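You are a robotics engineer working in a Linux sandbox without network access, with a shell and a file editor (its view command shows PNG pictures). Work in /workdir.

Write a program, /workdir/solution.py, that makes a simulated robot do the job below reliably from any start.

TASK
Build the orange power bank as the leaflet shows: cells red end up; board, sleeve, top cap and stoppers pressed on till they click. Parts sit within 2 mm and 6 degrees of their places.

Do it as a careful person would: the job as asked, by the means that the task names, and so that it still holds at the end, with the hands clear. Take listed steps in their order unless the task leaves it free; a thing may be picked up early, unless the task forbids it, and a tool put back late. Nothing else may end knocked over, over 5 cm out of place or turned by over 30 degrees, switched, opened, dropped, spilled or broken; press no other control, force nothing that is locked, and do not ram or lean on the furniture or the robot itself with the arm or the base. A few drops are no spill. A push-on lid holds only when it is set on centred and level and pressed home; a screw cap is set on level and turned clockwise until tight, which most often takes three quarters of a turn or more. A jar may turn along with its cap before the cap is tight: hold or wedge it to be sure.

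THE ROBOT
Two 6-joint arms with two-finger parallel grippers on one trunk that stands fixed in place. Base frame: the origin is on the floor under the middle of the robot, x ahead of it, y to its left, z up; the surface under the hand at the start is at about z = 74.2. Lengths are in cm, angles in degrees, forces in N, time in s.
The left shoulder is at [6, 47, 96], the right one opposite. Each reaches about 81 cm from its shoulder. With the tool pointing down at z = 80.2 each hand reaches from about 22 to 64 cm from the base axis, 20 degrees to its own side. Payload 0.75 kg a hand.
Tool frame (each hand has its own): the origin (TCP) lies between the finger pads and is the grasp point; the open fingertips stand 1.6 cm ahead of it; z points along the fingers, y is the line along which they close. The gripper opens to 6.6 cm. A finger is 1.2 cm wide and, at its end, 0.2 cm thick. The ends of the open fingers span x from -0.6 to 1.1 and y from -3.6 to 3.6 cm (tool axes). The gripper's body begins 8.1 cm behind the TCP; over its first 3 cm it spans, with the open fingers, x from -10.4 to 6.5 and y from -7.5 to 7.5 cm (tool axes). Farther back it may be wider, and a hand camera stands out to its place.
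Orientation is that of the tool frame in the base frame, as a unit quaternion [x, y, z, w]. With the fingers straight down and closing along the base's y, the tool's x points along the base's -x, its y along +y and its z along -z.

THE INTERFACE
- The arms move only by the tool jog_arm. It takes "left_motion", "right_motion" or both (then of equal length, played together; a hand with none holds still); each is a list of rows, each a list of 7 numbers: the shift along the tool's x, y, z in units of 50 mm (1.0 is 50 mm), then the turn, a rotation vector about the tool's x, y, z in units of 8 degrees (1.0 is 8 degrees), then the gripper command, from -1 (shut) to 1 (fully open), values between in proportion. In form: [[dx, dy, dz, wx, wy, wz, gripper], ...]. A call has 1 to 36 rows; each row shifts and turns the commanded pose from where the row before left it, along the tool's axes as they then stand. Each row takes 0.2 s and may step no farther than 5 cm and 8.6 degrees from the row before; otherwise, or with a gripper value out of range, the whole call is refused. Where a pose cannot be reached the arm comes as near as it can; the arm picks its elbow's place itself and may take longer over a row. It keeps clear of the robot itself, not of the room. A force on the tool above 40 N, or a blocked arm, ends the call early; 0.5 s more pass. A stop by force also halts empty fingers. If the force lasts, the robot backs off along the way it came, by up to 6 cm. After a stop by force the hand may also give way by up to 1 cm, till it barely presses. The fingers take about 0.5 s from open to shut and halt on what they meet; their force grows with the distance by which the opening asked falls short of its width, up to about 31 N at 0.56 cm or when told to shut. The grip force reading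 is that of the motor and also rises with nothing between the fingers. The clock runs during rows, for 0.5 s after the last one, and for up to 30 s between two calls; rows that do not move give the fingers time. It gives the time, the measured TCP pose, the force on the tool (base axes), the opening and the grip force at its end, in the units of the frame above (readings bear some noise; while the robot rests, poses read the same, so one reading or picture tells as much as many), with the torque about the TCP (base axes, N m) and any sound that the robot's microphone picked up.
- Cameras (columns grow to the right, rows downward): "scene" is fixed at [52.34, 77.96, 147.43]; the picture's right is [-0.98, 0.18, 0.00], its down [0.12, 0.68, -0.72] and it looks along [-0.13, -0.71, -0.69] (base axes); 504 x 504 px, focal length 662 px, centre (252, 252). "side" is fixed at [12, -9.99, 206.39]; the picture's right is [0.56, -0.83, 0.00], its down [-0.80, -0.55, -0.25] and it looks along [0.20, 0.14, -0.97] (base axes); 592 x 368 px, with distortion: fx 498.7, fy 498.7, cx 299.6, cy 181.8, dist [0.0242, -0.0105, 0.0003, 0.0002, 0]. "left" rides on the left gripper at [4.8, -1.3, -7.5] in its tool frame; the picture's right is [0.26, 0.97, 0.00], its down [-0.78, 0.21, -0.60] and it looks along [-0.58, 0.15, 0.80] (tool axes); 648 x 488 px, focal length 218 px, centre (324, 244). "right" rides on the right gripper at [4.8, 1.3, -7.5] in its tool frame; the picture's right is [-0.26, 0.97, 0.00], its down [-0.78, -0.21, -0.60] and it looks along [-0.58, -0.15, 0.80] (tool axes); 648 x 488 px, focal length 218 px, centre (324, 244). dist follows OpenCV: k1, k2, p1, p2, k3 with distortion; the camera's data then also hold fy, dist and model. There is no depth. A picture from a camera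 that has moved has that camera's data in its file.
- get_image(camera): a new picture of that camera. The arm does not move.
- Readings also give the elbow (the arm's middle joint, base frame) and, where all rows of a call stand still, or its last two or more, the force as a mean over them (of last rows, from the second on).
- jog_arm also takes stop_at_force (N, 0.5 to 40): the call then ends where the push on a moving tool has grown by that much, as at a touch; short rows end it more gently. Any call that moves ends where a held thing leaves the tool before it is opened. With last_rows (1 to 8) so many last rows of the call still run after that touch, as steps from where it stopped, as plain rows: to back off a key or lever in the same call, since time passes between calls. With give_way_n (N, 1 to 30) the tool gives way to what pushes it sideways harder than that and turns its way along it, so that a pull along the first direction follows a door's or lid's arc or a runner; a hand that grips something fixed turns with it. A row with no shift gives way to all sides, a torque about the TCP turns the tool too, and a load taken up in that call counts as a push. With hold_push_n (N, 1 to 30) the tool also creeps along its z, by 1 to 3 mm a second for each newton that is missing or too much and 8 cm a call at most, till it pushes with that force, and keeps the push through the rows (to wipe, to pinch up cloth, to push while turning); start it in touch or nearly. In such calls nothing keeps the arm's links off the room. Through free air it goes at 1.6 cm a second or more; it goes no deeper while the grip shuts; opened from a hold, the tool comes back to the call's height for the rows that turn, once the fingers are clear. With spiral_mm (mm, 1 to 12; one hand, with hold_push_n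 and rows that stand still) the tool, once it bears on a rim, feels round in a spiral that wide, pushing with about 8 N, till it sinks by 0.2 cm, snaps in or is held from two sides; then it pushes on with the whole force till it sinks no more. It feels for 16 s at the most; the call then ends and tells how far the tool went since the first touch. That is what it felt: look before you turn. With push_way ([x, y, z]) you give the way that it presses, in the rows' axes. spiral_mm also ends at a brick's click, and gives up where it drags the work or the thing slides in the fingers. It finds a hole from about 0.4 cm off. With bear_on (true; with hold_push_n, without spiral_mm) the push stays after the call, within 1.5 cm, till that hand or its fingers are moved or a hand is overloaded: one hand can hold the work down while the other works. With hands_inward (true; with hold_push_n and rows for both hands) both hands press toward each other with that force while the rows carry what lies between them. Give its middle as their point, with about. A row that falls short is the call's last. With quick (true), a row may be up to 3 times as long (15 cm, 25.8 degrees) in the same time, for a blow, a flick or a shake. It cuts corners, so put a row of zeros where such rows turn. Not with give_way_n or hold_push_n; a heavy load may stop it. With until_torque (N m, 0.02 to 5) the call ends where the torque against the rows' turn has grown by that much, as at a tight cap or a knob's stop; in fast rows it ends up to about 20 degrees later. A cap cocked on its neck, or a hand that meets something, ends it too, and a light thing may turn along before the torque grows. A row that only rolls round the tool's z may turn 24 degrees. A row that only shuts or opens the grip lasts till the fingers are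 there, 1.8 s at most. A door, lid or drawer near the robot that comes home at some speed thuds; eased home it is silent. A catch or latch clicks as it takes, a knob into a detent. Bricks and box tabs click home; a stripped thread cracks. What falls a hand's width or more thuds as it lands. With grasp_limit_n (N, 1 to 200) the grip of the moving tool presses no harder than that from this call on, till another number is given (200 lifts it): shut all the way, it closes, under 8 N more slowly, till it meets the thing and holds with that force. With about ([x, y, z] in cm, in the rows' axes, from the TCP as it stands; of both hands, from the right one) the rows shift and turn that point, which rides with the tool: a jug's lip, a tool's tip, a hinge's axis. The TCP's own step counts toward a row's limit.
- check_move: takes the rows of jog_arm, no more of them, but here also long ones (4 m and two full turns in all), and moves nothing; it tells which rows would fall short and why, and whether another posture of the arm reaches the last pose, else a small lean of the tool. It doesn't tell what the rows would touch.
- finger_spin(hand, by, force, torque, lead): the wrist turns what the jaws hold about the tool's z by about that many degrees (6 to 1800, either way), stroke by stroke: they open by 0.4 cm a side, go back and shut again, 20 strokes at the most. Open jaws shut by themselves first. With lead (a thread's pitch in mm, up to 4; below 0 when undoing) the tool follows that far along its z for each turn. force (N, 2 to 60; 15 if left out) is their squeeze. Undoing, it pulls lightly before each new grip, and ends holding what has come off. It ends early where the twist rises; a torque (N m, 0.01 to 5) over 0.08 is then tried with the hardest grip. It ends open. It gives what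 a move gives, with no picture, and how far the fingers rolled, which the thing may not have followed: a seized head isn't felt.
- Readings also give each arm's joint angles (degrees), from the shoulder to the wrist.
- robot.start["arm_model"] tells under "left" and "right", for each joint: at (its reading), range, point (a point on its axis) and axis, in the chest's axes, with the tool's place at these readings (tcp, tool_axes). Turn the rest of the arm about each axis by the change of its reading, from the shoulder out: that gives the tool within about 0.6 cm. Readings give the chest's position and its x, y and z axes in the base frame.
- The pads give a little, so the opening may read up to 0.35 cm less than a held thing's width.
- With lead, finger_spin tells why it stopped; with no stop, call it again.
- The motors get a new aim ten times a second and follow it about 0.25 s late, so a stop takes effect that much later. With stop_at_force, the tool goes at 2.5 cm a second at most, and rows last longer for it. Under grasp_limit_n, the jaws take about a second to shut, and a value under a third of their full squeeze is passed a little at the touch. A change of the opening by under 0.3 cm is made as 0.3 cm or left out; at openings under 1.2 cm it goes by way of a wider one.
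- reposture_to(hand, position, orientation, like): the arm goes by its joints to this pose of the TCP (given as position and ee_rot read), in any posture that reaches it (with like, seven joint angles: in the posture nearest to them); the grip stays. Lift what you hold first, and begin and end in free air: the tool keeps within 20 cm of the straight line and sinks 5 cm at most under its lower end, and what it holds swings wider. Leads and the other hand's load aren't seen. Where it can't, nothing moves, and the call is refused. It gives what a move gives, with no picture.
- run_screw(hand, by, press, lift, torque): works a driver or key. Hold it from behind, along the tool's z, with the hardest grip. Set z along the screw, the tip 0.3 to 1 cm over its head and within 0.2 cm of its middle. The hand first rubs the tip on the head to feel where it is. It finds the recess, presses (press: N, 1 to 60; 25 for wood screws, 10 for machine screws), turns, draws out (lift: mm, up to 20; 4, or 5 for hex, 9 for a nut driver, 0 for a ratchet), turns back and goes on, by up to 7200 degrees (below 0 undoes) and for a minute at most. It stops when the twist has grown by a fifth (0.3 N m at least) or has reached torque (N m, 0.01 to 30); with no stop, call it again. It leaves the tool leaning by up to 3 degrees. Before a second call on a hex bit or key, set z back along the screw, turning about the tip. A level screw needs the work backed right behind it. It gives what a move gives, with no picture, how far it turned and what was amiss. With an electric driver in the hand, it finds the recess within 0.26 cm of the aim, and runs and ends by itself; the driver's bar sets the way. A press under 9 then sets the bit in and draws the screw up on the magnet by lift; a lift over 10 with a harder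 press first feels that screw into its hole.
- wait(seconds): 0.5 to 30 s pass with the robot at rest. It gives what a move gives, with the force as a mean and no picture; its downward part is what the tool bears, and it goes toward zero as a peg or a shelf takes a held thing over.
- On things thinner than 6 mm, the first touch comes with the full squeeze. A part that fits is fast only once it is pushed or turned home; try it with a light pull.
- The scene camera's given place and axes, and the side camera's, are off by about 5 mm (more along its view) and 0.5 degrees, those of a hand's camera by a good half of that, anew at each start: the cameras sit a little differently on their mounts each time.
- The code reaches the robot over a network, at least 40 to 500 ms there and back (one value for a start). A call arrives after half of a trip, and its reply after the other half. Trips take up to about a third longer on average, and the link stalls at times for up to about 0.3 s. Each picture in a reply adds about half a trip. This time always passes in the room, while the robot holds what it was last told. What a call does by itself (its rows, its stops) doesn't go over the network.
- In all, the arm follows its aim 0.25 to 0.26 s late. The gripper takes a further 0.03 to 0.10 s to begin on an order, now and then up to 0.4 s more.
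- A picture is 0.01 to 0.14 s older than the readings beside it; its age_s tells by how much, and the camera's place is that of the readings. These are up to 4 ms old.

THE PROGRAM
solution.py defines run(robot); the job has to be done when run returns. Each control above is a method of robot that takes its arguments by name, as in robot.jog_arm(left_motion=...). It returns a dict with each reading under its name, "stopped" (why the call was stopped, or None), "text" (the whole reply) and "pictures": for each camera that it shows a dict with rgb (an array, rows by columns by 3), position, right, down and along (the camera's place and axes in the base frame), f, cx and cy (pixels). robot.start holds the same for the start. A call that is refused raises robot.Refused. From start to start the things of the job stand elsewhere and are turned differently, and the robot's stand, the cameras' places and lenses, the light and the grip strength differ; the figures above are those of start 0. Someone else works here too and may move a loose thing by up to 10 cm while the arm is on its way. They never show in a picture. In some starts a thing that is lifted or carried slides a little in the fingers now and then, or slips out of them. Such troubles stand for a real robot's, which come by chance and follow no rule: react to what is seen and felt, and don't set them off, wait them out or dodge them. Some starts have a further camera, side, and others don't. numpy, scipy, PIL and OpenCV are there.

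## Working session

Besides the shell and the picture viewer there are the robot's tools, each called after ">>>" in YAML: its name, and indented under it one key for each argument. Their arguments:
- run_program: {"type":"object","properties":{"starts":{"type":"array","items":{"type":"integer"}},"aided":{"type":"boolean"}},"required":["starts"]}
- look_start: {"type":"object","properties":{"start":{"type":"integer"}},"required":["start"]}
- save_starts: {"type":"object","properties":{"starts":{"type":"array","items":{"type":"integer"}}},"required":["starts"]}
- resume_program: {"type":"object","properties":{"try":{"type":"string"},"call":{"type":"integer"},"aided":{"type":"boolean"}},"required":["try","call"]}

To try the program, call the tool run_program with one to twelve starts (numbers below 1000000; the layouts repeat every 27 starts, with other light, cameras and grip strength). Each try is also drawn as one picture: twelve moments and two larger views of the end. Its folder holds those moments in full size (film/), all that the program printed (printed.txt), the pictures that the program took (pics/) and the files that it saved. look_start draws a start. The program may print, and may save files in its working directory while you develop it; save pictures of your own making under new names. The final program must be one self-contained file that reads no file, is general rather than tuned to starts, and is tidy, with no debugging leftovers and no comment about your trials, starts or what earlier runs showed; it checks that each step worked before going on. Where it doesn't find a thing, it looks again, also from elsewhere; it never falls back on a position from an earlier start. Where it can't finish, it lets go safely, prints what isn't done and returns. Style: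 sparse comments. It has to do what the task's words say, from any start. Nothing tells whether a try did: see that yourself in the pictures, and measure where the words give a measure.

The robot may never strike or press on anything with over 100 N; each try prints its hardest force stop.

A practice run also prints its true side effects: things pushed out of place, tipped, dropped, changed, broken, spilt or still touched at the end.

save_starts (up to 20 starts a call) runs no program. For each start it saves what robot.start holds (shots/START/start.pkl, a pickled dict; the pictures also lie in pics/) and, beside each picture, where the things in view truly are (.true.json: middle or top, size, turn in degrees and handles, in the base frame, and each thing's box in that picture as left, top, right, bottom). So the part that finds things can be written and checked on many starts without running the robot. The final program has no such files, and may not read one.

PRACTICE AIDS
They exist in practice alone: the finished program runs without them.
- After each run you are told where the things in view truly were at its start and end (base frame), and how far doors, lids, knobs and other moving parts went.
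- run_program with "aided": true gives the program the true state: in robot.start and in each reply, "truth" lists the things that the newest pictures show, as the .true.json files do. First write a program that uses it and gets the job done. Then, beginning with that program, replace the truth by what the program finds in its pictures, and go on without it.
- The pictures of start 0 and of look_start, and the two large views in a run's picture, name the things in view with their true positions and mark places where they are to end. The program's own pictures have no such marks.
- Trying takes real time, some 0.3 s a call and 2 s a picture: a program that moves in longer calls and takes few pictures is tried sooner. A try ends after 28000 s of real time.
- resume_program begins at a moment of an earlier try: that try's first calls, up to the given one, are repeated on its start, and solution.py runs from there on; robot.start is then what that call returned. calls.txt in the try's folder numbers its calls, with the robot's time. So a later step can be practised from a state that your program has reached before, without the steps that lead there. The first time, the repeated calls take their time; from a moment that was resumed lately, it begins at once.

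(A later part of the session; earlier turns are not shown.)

```bash
cd /workdir && ls && wc -l src/*.py && cat build.py && cat src/g_plan.py
```

```text
__pycache__
build.py
dev
lg
mont.py
pics
runs
shots
sm
solution.py
src
src_v1
start0
v
   127 src/a_geom.py
   104 src/b_kin.py
   162 src/c_arm.py
   269 src/d_shapes.py
   224 src/e_vision.py
   162 src/f_calib.py
   251 src/g_plan.py
   203 src/h_hand.py
   420 src/i_table.py
   424 src/j_task.py
  2346 total
import re,glob,sys
dbg='dbg' in sys.argv
out=[]
for f in sorted(glob.glob('src/[a-j]_*.py')):
    for l in open(f).read().splitlines():
        if l.endswith('#DEV'): continue
        if l.endswith('#DBG') and not dbg: continue
        out.append(l)
s='\n'.join(out)+'\n'
s=re.sub(r'\n{4,}','\n\n\n',s)
if dbg:
    s="import sys; sys.path.insert(0,'/workdir/dev')\nfrom harness import *\n"+s+'''
_run=run
def run(robot):
    global PX
    PX=Proxy(robot); t0=time.process_time()
    try: _run(PX)
    except SystemExit as e: print(e)
    finally: print('END calls',PX.n,'t',PX.last.get('t'),'cpu %.0f'%(time.process_time()-t0))
FAILS=[0]
def failing(builder):
    FAILS[0]+=1; note('   at call',PX.n)
    if FAILS[0]>=%d or PX.n>%d: raise SystemExit('too many failures')
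PF=eval(%r);RNG=[];FUMBLED=collections.Counter()
def fumble(hand,path):
    if not hand.held: return False
    if not RNG: RNG.append(np.random.default_rng(int(abs(hand.errors).sum()*1e6)))
    name=hand.held.shape.name
    if FUMBLED[id(hand.held)] or RNG[0].random()>=PF.get(name,0): return False
    FUMBLED[id(hand.held)]+=1;k=RNG[0].integers(1,len(path)+1)
    hand.follow(path[:k]);note('~~ FUMBLE',name,pos(hand.pose@hand.hold@shift(*hand.held.shape.middle)),'stack',pos(hand.table.stack) if hand.table.built() else None)
    hand.grip=min(hand.opening+1.0,WIDE)
    if k<len(path): hand.follow(path[k:k+3])
    else: hand.set_grip(hand.grip)
    hand.line(raised(hand.pose,1.5));hand.set_grip(0);FAILS[0]-=1
    return True
def checkpoint(builder, done):
    note('#### done',done,'call',PX.n,'t',PX.last.get('t'));tb=builder.table
    if done==0: pickle.dump((builder.left.errors,tb.mat,tb.grey,[(s.pose,s.half,s.radius) for s in tb.room],[(s.pose,s.half,s.radius) for s in tb.foams],[(p.shape.name,p.pose) for p in tb.parts]),open('table.pkl','wb'))
'''.replace('%r',repr(sys.argv[4] if len(sys.argv)>4 else '{}')).replace('>=%d','>='+sys.argv[2]).replace('>%d','>'+sys.argv[3])
open('solution.py','w').write(s)
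print(len(s.splitlines()),'lines')
from f_calib import *  #DEV


# ---------------------------------------------------------------- room for the hand

TIP = np.array([0.5, 0.0, 1.6])
BACK_OFF = 4.0


def finger_surface():
    z = np.array([1.6, 1.1, 0.5, -0.2, -1, -2, -3, -4, -5, -6, -7])
    low = np.interp(-z, [-1.6, -0.8, 1.9, 5.9], [-0.1, -0.6, -1.6, -3.2])
    high = np.interp(-z, [-1.6, 4.0, 4.6], [1.05, 2.15, 2.75])
    inner = np.interp(-z, [0.6, 5.9], [0, 0.5])
    outer = np.interp(-z, [-1.6, 4.4], [0.25, 2.35])
    return np.vstack([np.c_[low + (high - low) * t, y, z] for t in (0, 0.33, 0.67, 1) for y in (inner, outer)])


FINGER_SURFACE = finger_surface()
BODY_SURFACE = np.vstack([grid(np.linspace(-10.4, 6.5, 11), np.linspace(-7.5, 7.5, 9), [-8.1]),
                          prism(16.9, 15, -13, -10.5, at=(-1.95, 0)).surface(2.5),
                          prism(10, 10, -24, -16).surface(3.0), grid([4, 7.5], [-3, 0, 3], [-6.8])])


def hand_clouds(opening):
    """Points on the fingers and on the hand's body, each with the extra room that they need."""
    finger = FINGER_SURFACE + [0, opening / 2, 0]
    return [(np.vstack([finger, finger * [1, -1, 1]]), 0.0), (BODY_SURFACE, 0.6)]


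def clearance(poses, clouds, solids, floor=None, enough=2.0):
    """For each pose, the least distance of the clouds from the solids, counted up to what is enough."""
    room = np.full(len(poses), enough)
    for cloud, extra in clouds:
        points = apply(poses, cloud)
        middle = (cloud.min(0) + cloud.max(0)) / 2
        centres, radius = apply(poses, middle)[:, 0], norm(cloud - middle).max()
        lowest = points[..., 2].min(1)
        if floor is not None:
            room = np.minimum(room, lowest - floor - 1.3 * extra)
        for solid in solids:
            top = pos(solid.pose)[2] + np.abs(solid.pose[2, :3]) @ solid.half
            near = (np.maximum(solid.distance(centres) - radius, lowest - top) - extra < room) & (room > 0)
            if near.any():
                room[near] = np.minimum(room[near], solid.distance(points[near]).min(1) - extra)
    return room


def strain(arm, poses):
    """How awkward the poses are for the arm, or how like one that went wrong; infinite where it cannot take them."""
    q = np.nan_to_num(arm.readings_for(poses) / DEG, nan=999)
    inside = np.minimum(q - arm.limits[:, 0] / DEG, arm.limits[:, 1] / DEG - q).min(-1)
    able = (inside > 5) & (q[..., 2] > 22) & (q[..., 2] < 160) & (q[..., 4] > 15) & (np.abs(q[..., 3]) < 100)
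    lean = np.arccos(np.clip(-poses[..., 2, 2], -1, 1)) / DEG
    cost = ((lean / 25) ** 2 + np.maximum(42 - q[..., 2], 0) / 8 + np.maximum(40 - q[..., 4], 0) / 8
            + np.maximum(25 - inside, 0) / 15 + (q[..., 5] / 220) ** 2)
    for T in arm.mishaps:
        apart, across = norm(pos(poses @ shift(*TIP)) - apply(T, TIP)[0]), norm(np.cross(poses[..., :3, 1], T[:3, 1]))
        cost += 45 * np.exp(-apart ** 2 - (across / 0.35) ** 2)
    return np.where(able, cost, np.inf)


def viewpoints(arm, place, distance, count, clouds, solids):
    """Poses that look at a place from different sides, from about that distance."""
    yaw, roll, lean, far = grid(np.arange(0, 360, 30) * DEG, span(0.5, 0.25), span(0.5, 0.25), (0, 4, 9, 16)).T
    poses = placed(*place, yaw) @ turn(0, roll) @ turn(1, lean) @ DOWN @ shift(z=-distance - far)
    costs = strain(arm, poses) / 2 + far
    poses, costs = poses[np.isfinite(costs)], costs[np.isfinite(costs)]
    eyes = pos(poses @ arm.mount)
    costs[clearance(poses, clouds, solids, MAT_Z) < 1.5] = np.inf
    costs += [6 * hidden(place[None], eye, [solid for solid in solids if 0.5 < solid.distance(place) < 8])[0]
              for eye in eyes]
    chosen = []
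    while len(chosen) < count and np.isfinite(costs).any():
        chosen.append(costs.argmin())
        costs += 10 * np.exp(-(norm(unit(eyes - place) - unit(eyes[chosen[-1]] - place)) / 0.5) ** 2)
    return poses[sorted(chosen, key=lambda k: arm.readings_for(poses[k])[5])]


def lifts(arm, T, room, margin):
    """Poses straight above one, or nearer to the shoulder where the arm's reach asks for it, with a clear way."""
    inward = unit((arm.shoulder - pos(T)) * [1, 1, 0])
    found, needed = [(0, T)], min(room(T[None]), margin) - 0.2
    for height in (2, 4, 7, 10, 14, 19):
        options = shift(*(np.outer([0, 0.25, 0.5], inward) + UP).T * height) @ T
        found += [(height, option) for option in options[np.isfinite(strain(arm, options))]
                  if room(blend(T, option, np.arange(0.5, height) / height)) > needed][:1]
    return found


def route(arm, goal, clouds, solids, floor, step, margin):
    """The lowest clear way to a pose, if there is one: up, across and down."""
    ends = [lifts(arm, T, lambda poses: clearance(poses, clouds, solids).min(), 0.5) for T in (arm.pose, goal)]
    for (up, A), (down, B) in sorted(itertools.product(*ends), key=lambda p: p[0][0] + p[1][0]):
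        start, end = arm.readings_for(A), arm.readings_for(B)
        if not np.isfinite([start, end]).all():
            continue
        close = arm.true_pose(arm.sweep(start, end, 1.2))
        if clearance(close, clouds, solids, floor).min() < margin:
            continue
        path = [arm.straight(arm.pose, A, 2.0), [start]] * (up > 0) + [arm.sweep(start, end, step)]
        path += [[end], arm.straight(B, goal, 2.0)] * (down > 0)
        path = np.vstack(path)
        if np.isfinite(path).all():
            return path
    return None


# ---------------------------------------------------------------- ways to hold the parts

# A pose of the tool in the part's frame. Only with a firm grasp is a part built in.
GRASP = np.dtype([("pose", float, (4, 4)), ("square", float, (4, 4)), ("width", float), ("opening", float),
                  ("cost", float), ("firm", bool), ("skew", float)])
Plan = collections.namedtuple("Plan", "cost grasp goal")
LEANS, ALL_ROUND = np.arange(-54, 55, 6), np.arange(-174, 181, 6)


def pinches(frames, leans, width, depths, gape=1.6, cost=0.0, firm=True):
    """Grasps that close along the y of a frame, from either side, the fingertips that deep beyond its origin."""
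    frames = np.reshape(frames, (-1, 4, 4))
    index, flip, lean, depth = grid(range(len(frames)), (0, np.pi), np.array(leans) * DEG, depths).T
    grasps = np.zeros(len(index), GRASP).view(np.recarray)
    grasps.pose = frames[index.astype(int)] @ turn(1, lean) @ turn(2, flip) @ DOWN @ shift(-0.45, 0, depth - TIP[2])
    grasps.square, grasps.width, grasps.opening, grasps.firm = grasps.pose, width, min(width + gape, WIDE), firm
    grasps.cost = cost + 20 * (depths[0] - depth)
    return grasps


def cell_grasps():
    """At the top, the better the less the camera looks along the cell, and at the middle."""
    yaws = np.arange(0, 180, 15) * DEG
    top = pinches(placed(0, 0, 5.9, yaws), ALL_ROUND, 1.8, [0.5], 2.0)
    eyes = unit(apply(top.pose, [4.8, 0, -7.4])[:, 0] - 6.5 * UP)
    top.cost = np.maximum(26 - np.arccos(eyes[:, 2]) / DEG, 0) / 1.5
    top.firm = top.pose[:, 2, 2] < -0.75
    return [top, pinches(placed(0, 0, 3.25, yaws), ALL_ROUND, 1.8, [0.5], 2.0, 1.0, False)]


def sleeve_grasps():
    """Across it, and on a narrow wall with one finger reaching in at either end."""
    x, y = grid((-3.61, 3.61), (-1.6, -1.1, -0.4, 0.4, 1.1, 1.6)).T
    leans = np.array([-58, -52, -45, -38, 38, 45, 52, 58])
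    return [pinches(shift(z=7.7), span(24, 6), 5.2, [1.0]),
            pinches(shift([-2.7, 2.7], 0, 7.7), ALL_ROUND, 5.2, [1.0], cost=1.0, firm=False),
            pinches(placed(x, y, 7.9, np.pi / 2), leans, 0.18, [0.7], 2.2, 2.0, False),
            pinches(placed(x, y, 0.8, np.pi / 2), leans + 180, 0.18, [0.7], 2.2, 2.0, False)]


@functools.cache
def grasps_for(shape):
    across, flatwise = turn(2, np.pi / 2), turn(0, np.pi / 2)
    return np.concatenate({
        CARRIER: lambda: [pinches(shift([-1.5, 0, 1.5], 0, 1.5), LEANS, 4.7, [0.7], 2.0)],
        CELL: cell_grasps,
        FRAME: lambda: [pinches(shift(z=0.55), LEANS, 4.7, [0.3, 0.1], 2.0),
                        pinches(shift([-2.4, 2.4], 0, 0.45), ALL_ROUND, 4.7, [0.2, 0], 2.0, 1.0, False),
                        pinches(shift(0, [-1.6, 1.6], 0.4) @ flatwise, ALL_ROUND, 0.8, [0.5], 2.0, 2.0, False)],
        BOARD: lambda: [pinches(shift(z=1.1) @ across, LEANS, 4.7, [0.45]),
                        pinches(shift([-2, 2], 0, 1.1), ALL_ROUND, 1.45, [0.45], cost=1.0, firm=False),
                        pinches(shift([-2.2, 2.2], 0, 0.08), ALL_ROUND, 3.0, [0.4], cost=3.0, firm=False)],
        SLEEVE: sleeve_grasps,
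        CAP: lambda: [pinches(shift(z=0.8), LEANS, 5.2, [0.24, 0.1, -0.1]),
                      pinches(shift([-1.1, 1.1], 0, 0.8), LEANS, 5.2, [0.24, 0.1], cost=2.0),
                      pinches(shift([-2.6, 0, 2.6], 0, 0.7), ALL_ROUND, 5.2, [0.3, 0.15], cost=0.5, firm=False),
                      pinches(shift(0, [-1.9, 1.9], 0.5) @ flatwise, ALL_ROUND, 1.0, [0.5], 2.0, 2.0, False)],
        STOPPER: lambda: [pinches(shift(z=0.9), ALL_ROUND, 1.8, [0.2, 0.1, 0, -0.12]),
                          pinches(shift(z=0.9) @ across, ALL_ROUND, 1.0, [0.2, 0.1, 0]),
                          pinches(shift(z=0.6) @ flatwise, ALL_ROUND, 1.2, [0.3, 0.15], cost=1.0, firm=False)],
    }[shape]()).view(np.recarray)


def grasps_from_above(part, firm):
    """The grasps that suit the way the part lies. If they need not be firm, also some turned a little askew."""
    grasps = grasps_for(part.shape)
    up = part.pose[2, :3]
    axes = up @ grasps.pose[:, :3, :3]
    grasps = grasps[(axes[:, 2] < -0.45) & (np.abs(axes[:, 1]) < 0.55) & (grasps.firm >= firm)]
    if firm or part.shape is CELL and up[2] > 0.7:
        return grasps
    skews = np.array([0, -10, 10, -20, 20, -30, 30])
    skews, grasps = np.tile(skews, len(grasps)), np.repeat(grasps, len(skews))
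    tips = shift(*apply(grasps.pose, TIP)[:, 0].T)
    grasps.pose = tips @ twist(np.outer(skews * DEG, np.r_[0, 0, 0, up])) @ inv(tips) @ grasps.pose
    grasps.opening = np.minimum(grasps.opening + np.abs(skews) / 25, WIDE)
    grasps.cost += np.abs(skews) / 4 + 3 * (skews != 0)
    grasps.skew = skews * DEG
    return grasps


def crowding(room):
    return np.where(room > 0.04, 0.8 / (np.abs(room) + 0.1), np.inf)


def foot(part):
    return min(solid.corners[:, 2].min() for solid in part.solids)


def best_goal(arm, places, width, costs, solids, release=(0.0,), bound=np.inf):
    """The best of the poses in which the hand may let a part go, at these heights above them: cost and index."""
    costs = costs + (strain(arm, places) + strain(arm, raised(places, 3))) / 2
    clouds, best = hand_clouds(width + 0.6) + hand_clouds(max(width - 0.2, 0))[:1], None
    likely = np.flatnonzero(costs < bound)
    for cloud, extra in clouds:
        lowest = (places[likely, 2, :3] @ cloud.T).min(1) + places[likely, 2, 3]
        likely = likely[lowest - 1.3 * extra > MAT_Z - 0.05]
    for k in likely[np.argsort(costs[likely])][:24]:
        if costs[k] + 0.3 >= bound:
            break
        total = costs[k] + np.min(crowding(clearance(shift(z=release) @ places[k], clouds, solids)) + np.array(release))
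        if total < bound:
            bound, best = total, k
    return bound, best


def plan_move(arm, part, goals, solids, firm, release=(0.0,), goal_costs=0.0):
    """The best grasp for taking the part to one of the goals."""
    grasps = grasps_from_above(part, firm)
    picks = part.pose @ grasps.pose
    costs = (strain(arm, picks) + strain(arm, picks @ shift(z=-BACK_OFF)) + strain(arm, raised(picks, 2.5))) / 3
    costs += grasps.cost
    tipped = np.where(norm(goals[:, 2, :3] - part.pose[2, :3]) > 0.5, np.inf, 0)
    best = Plan(np.inf, None, None)
    for i in np.argsort(costs):
        grasp, cost = grasps[i], costs[i]
        if cost + np.min(goal_costs) + 1 >= best.cost:
            break
        way, clouds = picks[i] @ shift(z=[0, -1, -2.5, -BACK_OFF]), hand_clouds(grasp.opening)
        if clearance(way, clouds, part.solids, foot(part) - 0.25).min() < 0.2:
            continue
        cost += crowding(clearance(way, clouds, solids).min())
        if cost < best.cost:
            total, k = best_goal(arm, goals @ grasp.pose, grasp.width, cost + goal_costs + (tipped if grasp.skew else 0),
                                 solids, release, best.cost)
            if k is not None:
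                best = Plan(total, grasp, k)
    return best


def prospects(arm, shape, poses, solids):
    """How hard it will be for the arm to take a part on from each of these poses, which all lie alike."""
    grasps = grasps_for(shape)
    picks = poses[0] @ grasps.pose
    steep = np.minimum(-grasps.pose[:, 2, 2], -picks[:, 2, 2]) - 3 * np.abs(picks[:, 2, 1])
    near = steep > steep.max() - 0.12
    for hands in (picks[near], raised(grasps.pose[near], MAT_Z)):
        steep[near] -= 0.2 * (clearance(hands, hand_clouds(grasps.opening[near].max()), [], MAT_Z - 0.25) < 0.2)
    grasps = grasps[steep > steep.max() - 0.004]
    costs = strain(arm, poses[:, None] @ grasps.pose) + grasps.cost / 20
    picks = poses @ grasps.pose[costs.argmin(1)]
    room = np.minimum(*(clearance(picks @ shift(z=-back), hand_clouds(WIDE), solids) for back in (0, BACK_OFF)))
    return np.minimum(costs.min(1) + crowding(room - 0.5), 25) + 70 * (1 - steep.max())
```

```bash
cd /workdir && cat src/j_task.py
```

```text
from i_table import *  #DEV


# ---------------------------------------------------------------- the job

# What each part is lined up with.
GUIDES = {CELL: (CARRIER, CELL), FRAME: (CARRIER, CELL), BOARD: (FRAME,), SLEEVE: (FRAME, BOARD),
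          CAP: (SLEEVE,), STOPPER: (CAP, SLEEVE)}
# How the fingertips push on each part: their opening, the height of the face, and their yaws.
PUSHES = {CELL: (0, 6.5, range(0, 360, 45)), FRAME: (2.2, 0.8, (0, 180)), BOARD: (2.2, 0.16, (0, 180)),
          SLEEVE: (5.9, 8.7, (35, 145, 215, 325)), CAP: (3.0, 1.0, (0, 180)), STOPPER: (0, 1.2, (90, 270))}
# Turns about x and y, in degrees, from which a part that lies the wrong way may be let fall the last bit.
TIPS = {CELL: [(0, 180), (0, 120), (0, 140)], STOPPER: [(0, 70), (0, 110), (20, 0)],
        **dict.fromkeys((FRAME, BOARD, CAP), [(0, 180), (0, 25), (0, 50), (0, 62), (0, 72), (25, 0), (50, 0)])}


def releases(part):
    """The attitudes in which a part may be put down."""
    rolls = np.arange(0, 360, 45 if part.shape is CELL else 180) * DEG
    tips = [turn(0, x * DEG) @ turn(1, y * DEG) for x, y in TIPS.get(part.shape, []) if part.pose[2, 2] < 0.7]
    return [lie @ turn(2, roll) for lie in KIT[part.shape].lies + tips for roll in (rolls if abs(lie[2, 2]) < 0.99 else [0])]


def seats_of(step):
    """The seat, turned in all the ways in which the part looks the same."""
    return step.seat @ turn(2, np.arange(0, 360, 15 if step.shape is CELL else 180) * DEG)


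class Builder:
    def __init__(self, robot):
        self.table = Table()
        self.left, self.right = (Hand(robot, side, self.table) for side in ("left", "right"))
        self.hand = self.right
        self.first_views = []
        self.right_ready = self.sunk = False

    def use(self, hand):
        if hand is not self.hand:
            self.hand.park()
            self.hand = hand
        return hand

    def prepare(self):
        """Calibrates the left arm and finds the parts."""
        table, hand = self.table, self.use(self.left)
        for lift in (0, 4, 8):
            views = hand.survey(lift * DEG)
            self.first_views += views
            try:
                calibrate(hand, self.first_views)
            except Failed:
                continue
            table.parts = []
            table.find_room(views)
            for shape in (SLEEVE, CELL, CARRIER, CAP):
                table.find(shape, views)
            if len(table.parts) >= 5:
                recalibrate(hand, self.first_views, table.parts)
                table.levelled = True
                table.update(views)
                return self.check_stoppers()
        raise Failed("the parts were not found")

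    def check_stoppers(self):
        """Has a close look at each stopper that is in doubt, and seeks another where one proves false."""
        for _ in range(6):
            for part in [part for part in self.table.loose(STOPPER) if not part.checked][:1]:
                self.table.inspect(part, self.use(self.left).look_round(pos(part.middle), 4.0, 4))
                self.table.find(STOPPER, self.table.views)

    def fetch(self, shape):
        """The loose parts of this shape. Where there are none, it looks for them again."""
        for lift in (6, 9, 12, None):
            if shape is STOPPER:
                self.check_stoppers()
            if self.table.loose(shape):
                return self.table.loose(shape)
            if lift:
                self.table.ruled_out = []
                self.table.update(self.use(self.left).survey(lift * DEG))
        raise Failed(f"no {shape.name} is to be found")

    def plan_install(self, step, part, pose):
        return plan_move(self.left, Part(part.shape, pose), self.table.stack @ seats_of(step), self.table.solids(part),
                         True, {CELL: (0, 0.6, 1.25), STOPPER: (0, 0.15)}.get(step.shape, (0,)))

    def spots_for(self, hand, part):
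        """Poses in which the hand may let the part go for the left one, their costs, and which leave it upright."""
        places, costs = self.table.free_spots(part, [self.left.shoulder] + [hand.shoulder] * (hand is self.right))
        if not len(places):
            raise Failed("there is no room on the mat")
        index, yaw = grid(range(len(places)), range(0, 360, 15)).T
        shape, solids, found = part.shape, self.table.solids(part), []
        for lie in releases(part):
            goals = lying(shape, lie, places[index].T, yaw * DEG)
            fall = inv(goals[0]) @ resting(shape, goals[0])
            cost = costs[index] + prospects(self.left, shape, goals @ fall, solids) + 8 * norm(untwist(fall)[3:])
            cost += crowding(clearance(goals @ fall, [(shape.surface, 0.6)], solids))
            for pose in part.dead_ends:
                cost[norm(gap(pose, goals @ fall) / np.repeat([6, 25 * DEG], 3)) < 1] = np.inf
            found.append((goals, cost, (goals @ fall)[:, 2, 2] > 0.7))
        return [np.concatenate(column) for column in zip(*found)]

    def best_move(self, part):
        """The best way to bring a part into easy reach, or to stand it up: the hand, and its plan."""
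        best = self.left, Plan(np.inf, None, None)
        for hand, extra in ((self.left, 0), (self.right, 4)):
            if best[1].cost > extra + 4:
                goals, costs, _ = self.spots_for(hand, part)
                plan = plan_move(hand, part, goals, self.table.solids(part), False, goal_costs=costs + extra)
                if plan.cost < best[1].cost:
                    best = hand, plan._replace(goal=resting(part.shape, goals[plan.goal]))
        return best

    def plan_restage(self, step, part):
        """The best move after which the part stands, or lies so that it can be stood up or built in."""
        for _ in range(8):
            hand, plan = self.best_move(part)
            if plan.grasp is None or plan.goal[2, 2] > 0.7 or hand is self.right:
                break
            goals, costs, upright = self.spots_for(hand, part)
            useful = upright | (plan.goal[2, 2] < -0.7) & (goals[:, 2, 2] > -0.5)
            onward = plan_move(hand, Part(part.shape, plan.goal), goals[useful], self.table.solids(part), False,
                               goal_costs=costs[useful])
            if min(onward.cost, self.plan_install(step, part, plan.goal).cost) < np.inf:
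                break
            part.dead_ends.append(plan.goal)
        return hand, plan

    def restage(self, part, hand, plan):
        note("== restage", part.shape.name, hand.side, "%.1f" % plan.cost, pos(part.pose), "->", pos(plan.goal), plan.goal[2, :3], "lean %.0f skew %.0f" % (np.arccos(-(part.pose @ plan.grasp.pose)[2, 2]) / DEG, plan.grasp.skew / DEG))  #DBG
        self.use(hand)
        if hand is self.right and not self.right_ready:
            calibrate(hand, hand.survey(6 * DEG), self.first_views)
            note("   right", hand.cal_info[:2], hand.errors / ERROR_SPREAD)  #DBG
            self.right_ready = True
        else:
            part.dead_ends.append(part.pose)
            hand.pick(part, plan.grasp)
            self.put_away(hand)

    def guides(self, step):
        return [part for part in self.table.built() if part.shape in GUIDES[step.shape]]

    def see_stack(self, parts, view):
        """Follows the stack where it has slid to, by some of its parts. Tells whether it was seen."""
        shape, pose, others = merged(parts), self.table.stack, self.table.solids(*parts)
        spread = [0.5, 0.5, 0.015, 0.001, 0.001, 0.1]
        result = fit(shape, pose, [view], spread, others, 0.45)
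        if result.support < 0.55:
            shifts = grid(span(0.9, 0.1), span(0.9, 0.1), [0])
            result = max(result, locate(shape, variants(shape, pose, span(9, 3)), shifts, 0.1, [view], spread, others),
                         key=merit)
        show(view, shape, result, others, "stack", pose)  #DBG
        if result.support < 0.42 or result.count < 25:
            return False
        self.table.move_stack(result.pose)
        return True

    def lookout(self, step, over):
        """A pose near the one over the seat from which the stack is seen past the held part."""
        hand, shape = self.left, merged(self.guides(step))
        offsets = grid((0, -2, -4, -6), span(8, 4), (0, 2.0, 5.0)) @ turn(2, yaw_of(over))[:3, :3].T
        poses = shift(*offsets.T) @ over
        room = clearance(poses, hand.clouds(), self.table.solids(hand.held), MAT_Z)
        costs = strain(hand, poses) / 20 + norm(offsets) / 14 + np.interp(room, [0.2, 1.0], [20, 0])
        others = self.table.solids(hand.held, *self.guides(step))
        for k in np.flatnonzero(costs < costs.min() + 2):
            held = [solid.moved(poses[k] @ hand.hold) for solid in hand.held.shape.solids]
            view = hand.view.moved_to(poses[k])
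            points, along = edges_in_sight(shape, self.table.stack, view, others + held)[:2]
            ends = view.project(apply(self.table.stack, np.array([points, points + along])))
            costs[k] -= np.log(np.minimum(norm(ends[1] - ends[0]) / 5, 1).sum() + 10)
        return poses[costs.argmin()]

    def enter(self, step, seat, aside):
        """Lines the held part up over its seat, or that far aside, and starts it in. Tells whether it sank."""
        hand = self.left
        hand.travel(self.lookout(step, raised(self.table.stack @ seat, step.above + 1.3) @ inv(hand.hold)))
        if not hand.see_held():
            raise Failed(f"the {step.shape.name} is not seen in the fingers")
        if not self.see_stack(self.guides(step), hand.view):
            raise Failed("the stack is not where it was")
        across = unit(hand.pose[:3, 1] * [1, 1, 0])
        goal, point = shift(*aside @ np.array([np.cross(across, UP), across])) @ self.table.stack @ seat, pos(hand.hold)
        offsets = grid(span(0.5, 0.5), span(0.5, 0.5), [step.above + 1.5])
        poses = shift(*offsets.T) @ goal @ inv(hand.hold)
        room = clearance(poses, hand.clouds(), self.table.solids(hand.held), enough=0.85)
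        hand.travel(poses[(room - norm(offsets[:, :2]) / 10).argmax()], margin=0.6)
        for _ in range(3):
            miss = hand.close_in(raised(goal, step.entry + 0.2) @ inv(hand.hold), point, -UP, 0.09)
            if norm(miss[:2]) < 0.12:
                break
        note("  above", miss)  #DBG
        depth = min(step.entry + 0.1, 0.5)
        miss = hand.nudge(point, pos(raised(goal, step.entry - depth)), learn=0)
        note("  enter", miss, hand.force)  #DBG
        return miss[2] < 0.38

    def lower(self, step, seat):
        """Takes the part down to its seat, or as far as the fingers have room."""
        hand = self.left
        depths = np.arange(0.15, pos(hand.pose @ hand.hold)[2] - pos(self.table.stack @ seat)[2] + 0.15, 0.15)
        if step.shape is CELL and len(depths):
            room = clearance(raised(hand.pose, -depths), hand_clouds(hand.opening + 0.5), self.table.solids(hand.held))
            depths = depths[np.minimum.accumulate(room) > 0.08]
        if len(depths):
            hand.sink(depths[-1])
        note("  lower", pos(inv(self.table.stack @ seat) @ hand.pose @ hand.hold), hand.force)  #DBG

    def offset(self, step, part):
        """The seat that is turned most like the part, and the part's shift and turn from it."""
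        seats = seats_of(step)
        gaps = gap(self.table.stack @ seats, part.pose)
        k = norm(gaps[:, 3:]).argmin()
        return seats[k], gaps[k]

    def is_home(self, step):
        return self.left.snapped if step.clicks else self.sunk

    def is_started(self, step, part):
        """Whether the part is in its seat, if not yet home."""
        off = self.offset(step, part)[1]
        if self.is_home(step):
            return norm(off[:3]) < 1.2
        return (norm(off[:2]) < 0.6 and -0.5 < off[2] < max(step.entry - 0.25, 0.36)
                and norm(off[3:5]) < 10 * DEG and abs(off[5]) < 10 * DEG)

    def install(self, step, part, plan):
        hand, seat = self.use(self.left), seats_of(step)[plan.goal]
        note("==", step.name, "%.1f" % plan.cost, pos(part.pose), "lean %.0f" % (np.arccos(-plan.grasp.pose[2, 2]) / DEG), plan.grasp.width, plan.grasp.cost)  #DBG
        self.sunk, level = False, MAT_Z + seat[2, 3]
        hand.pick(part, plan.grasp)
        for aside in np.array([(0, 0), (0, 0), (0.15, 0), (-0.15, 0), (0, 0.13), (0, -0.13)]):
            if self.enter(step, seat, aside):
                self.lower(step, seat)
                hand.see_held()
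                note("  seen", self.offset(step, part)[1] / np.r_[1, 1, 1, DEG, DEG, DEG])  #DBG
                if self.is_started(step, part):
                    break
            hand.line(raised(hand.pose, level + step.entry + 1 - pos(hand.pose @ hand.hold)[2]))
        else:
            raise Failed(f"the {step.shape.name} does not go in")
        if step.clicks:
            hand.press(pos(hand.hold), level - 0.3, 28)
        self.sunk = pos(part.pose)[2] < level + 0.2
        hand.release(0.6 if step.shape is CELL else 1.2)
        self.see_placed(step, part)

    def see_placed(self, step, part):
        """Checks that the part is in its seat, once the fingers are off it."""
        views, others, home = [self.left.look()], self.table.solids(part), self.is_home(step)
        socketed = step.shape in (CELL, STOPPER)
        if socketed:
            self.see_stack(self.guides(step), views[0])
        seat, off = self.offset(step, part)
        pose = self.table.stack @ seat
        heights = [0] if home else np.arange(0, max(off[2], 0) + 0.1, 0.1)
        if step.shape is STOPPER and not home:  # One picture cannot tell whether it stands on the cap.
            views, heights = views + self.left.look_round(pos(pose), 5.0, 2), np.arange(0, 0.65, 0.1)
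        tilt = 0.002 if home and step.shape is not CELL else 0.04
        result = locate(step.shape, [pose], grid(span(0.6, 0.1), span(0.6, 0.1), heights), 0.1, views,
                        [0.3, 0.3, 0.02, tilt, tilt, 0.1], others)
        show(views[0], part.shape, result, others, "placed", pose)  #DBG
        seen = result.support > 0.45
        part.pose = result.pose if seen else pose
        if socketed and norm(gap(pose, part.pose)[:2]) < 0.45:
            part.pose = raised(pose, max(pos(part.pose)[2] - pos(pose)[2], 0))
        if not seen and not (home and step.clicks):
            self.sunk = False
            raise Failed(f"the {step.shape.name} is not seen in its seat")

    def push(self, step, part, force, slack):
        """Pushes the part home with the fingertips, and feels whether it stands within the slack of its height."""
        hand, (opening, face, yaws) = self.use(self.left), PUSHES[step.shape]
        poses = placed(*apply(part.pose, face * UP)[0], yaw_of(part.pose) + np.array(yaws) * DEG) @ DOWN @ shift(*-TIP)
        goal = poses[(strain(hand, poses) + norm(gap(hand.pose, poses)[:, 3:]) / 5).argmin()]
        level, hand.target = MAT_Z + step.seat[2, 3] + face, part
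        hand.set_grip(opening)
        hand.travel(raised(goal, 2.2), margin=0.5)
        hand.close_in(raised(goal, 0.6), TIP, -UP)
        hand.sink(hand.place_of(TIP)[2] - level + 0.1)
        hand.press(TIP, level - 0.3, force)
        note("  pushed %.2f" % (hand.place_of(TIP)[2] - level), hand.force, hand.snapped)  #DBG
        self.sunk = abs(hand.place_of(TIP)[2] - level) < slack
        hand.line(raised(hand.pose, 2))
        hand.grip = WIDE
        hand.line(raised(hand.pose, 1.5))
        self.see_placed(step, part)

    def finish(self, step, part):
        """Gets a part that is in its seat home."""
        for force, slack in zip((28, 35) if step.clicks else (16, 28), (0.3, 0.55)):
            if not self.is_home(step):
                self.push(step, part, force, slack)
        if not self.is_home(step):
            return False
        part.seat = self.offset(step, part)[0]
        self.table.move_stack(self.table.stack if step.shape in (CELL, STOPPER) else part.pose @ inv(part.seat))
        self.left.snapped = self.sunk = False
        return True

    def mark_lanes(self):
        """Notes where the hand will have to come down low to take up the parts that follow the cells."""
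        table, everything = self.table, self.table.parts
        table.parts = [part for part in everything if part.shape not in (CARRIER, CELL)]
        for part in table.parts:
            with contextlib.suppress(Failed):
                grasp = self.best_move(part)[1].grasp
                if grasp is not None:
                    cloud = np.vstack([cloud for cloud, _ in hand_clouds(grasp.opening)])
                    points = apply(part.pose @ grasp.pose @ shift(z=[0, -BACK_OFF]), cloud).reshape(-1, 3)
                    table.lanes.append((2.5 if part.pose[2, 2] > 0.7 else 12, points[points[:, 2] < MAT_Z + 10.5]))
        table.parts = everything

    def set_carrier(self):
        """The carrier stays where it is unless there is a much better place to build."""
        carrier = self.fetch(CARRIER)[0]
        if not self.table.lanes:
            self.mark_lanes()

        def drawback(pose):
            return self.table.site_costs(pos(pose)[None, :2], self.left.shoulder)[0]

        note("  site", drawback(carrier.pose))  #DBG
        if drawback(carrier.pose) > 4 and carrier.moves < 4:
            hand, plan = self.plan_restage(STEPS[0], carrier)
            if plan.grasp is not None and drawback(plan.goal) < drawback(carrier.pose) - 3:
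                self.restage(carrier, hand, plan)
                return False
        carrier.seat = np.eye(4)
        self.table.move_stack(carrier.pose)
        return True

    def advance(self, step):
        """Takes the step one move further. Tells whether it is done."""
        if step.shape is CARRIER:
            return self.set_carrier()
        parts = self.fetch(step.shape)
        started = [part for part in parts if self.is_started(step, part)][:1]
        if started and self.finish(step, *started):
            return True
        plans = [(self.plan_install(step, part, part.pose), part) for part in started or parts]
        for direct, part in sorted(plans, key=lambda entry: entry[0].cost):
            if direct.cost > 8:
                hand, plan = self.plan_restage(step, part)
                if plan.grasp is not None and (direct.grasp is None or
                                               plan.cost + self.plan_install(step, part, plan.goal).cost < direct.cost):
                    self.restage(part, hand, plan)
                    return False
            if direct.grasp is not None:
                self.install(step, part, direct)
                return False
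        self.table.give = min(self.table.give + 0.25, 0.5)
        raise Failed(f"the {step.shape.name} cannot be reached")

    def recover(self):
        """Looks at what has become of the part in hand, and puts it down if it is still held."""
        hand, table = self.hand, self.table
        if hand.held and not hand.see_held() and not hand.pinching():
            hand.held.pose, hand.held = resting(hand.held.shape, hand.held.pose), None
        doubted = hand.target if hand.target in table.parts and hand.target.seat is None and not hand.held else None
        place = pos(doubted.middle) if doubted else hand.place_of(TIP)
        hand.line(raised(hand.pose, 2.5))
        if not hand.held:
            hand.set_grip(WIDE)
        views = hand.look_round(np.r_[place[:2], MAT_Z + 1], 13, 4)
        if doubted and not hand.snapped:
            table.forget(doubted)
        table.update(views, hand.held)
        if hand.held:
            self.put_away(hand)

    def put_away(self, hand):
        """Puts the held part down where it can best be taken up again, given how it sits in the fingers."""
        part = hand.held
        for drop in (0, 0, 0.4, 0.4, 1.0):
            goals, costs, _ = self.spots_for(hand, part)
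            if hand.grasp.skew:
                costs[norm(goals[:, 2, :3] - part.pose[2, :3]) > 0.5] = np.inf
            goals = raised(goals, drop)
            k = best_goal(hand, goals @ inv(hand.hold), hand.opening, costs, self.table.solids(part))[1]
            note("  put", k is not None and (pos(goals[k]), goals[k][2, :3]))  #DBG
            if k is not None and hand.put_down(goals[k]):
                return
        raise Failed(f"the {part.shape.name} cannot be put down")

    def do(self, step):
        trouble, troubled, self.table.give = "it did not go home", False, 0.0
        for _ in range(14):
            try:
                if troubled:
                    self.recover()
                troubled = False
                if self.advance(step):
                    return
            except Failed as failure:
                trouble, troubled = failure, True
                note("!! ", step.name, failure); failing(self)  #DBG
        raise Failed(trouble)

    def clear_away(self):
        for action in ([self.put_away] if self.hand.held else []) + [Hand.park]:
            try:
                action(self.hand)
            except Failed as failure:
                print(f"While clearing the hand: {failure}.")


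def run(robot):
    builder, done = Builder(robot), 0
    try:
        builder.prepare()
        checkpoint(builder, 0)  #DBG
        for step in STEPS:
            builder.do(step)
            done += 1
            checkpoint(builder, done)  #DBG
        print("The power bank is built.")
    except Failed as failure:
        print(f"Stopped: {failure}. Not done: {', '.join(step.name for step in STEPS[done:])}.")
    builder.clear_away()
def checkpoint(builder, done): pass  #DBG
def failing(builder): pass  #DBG
```

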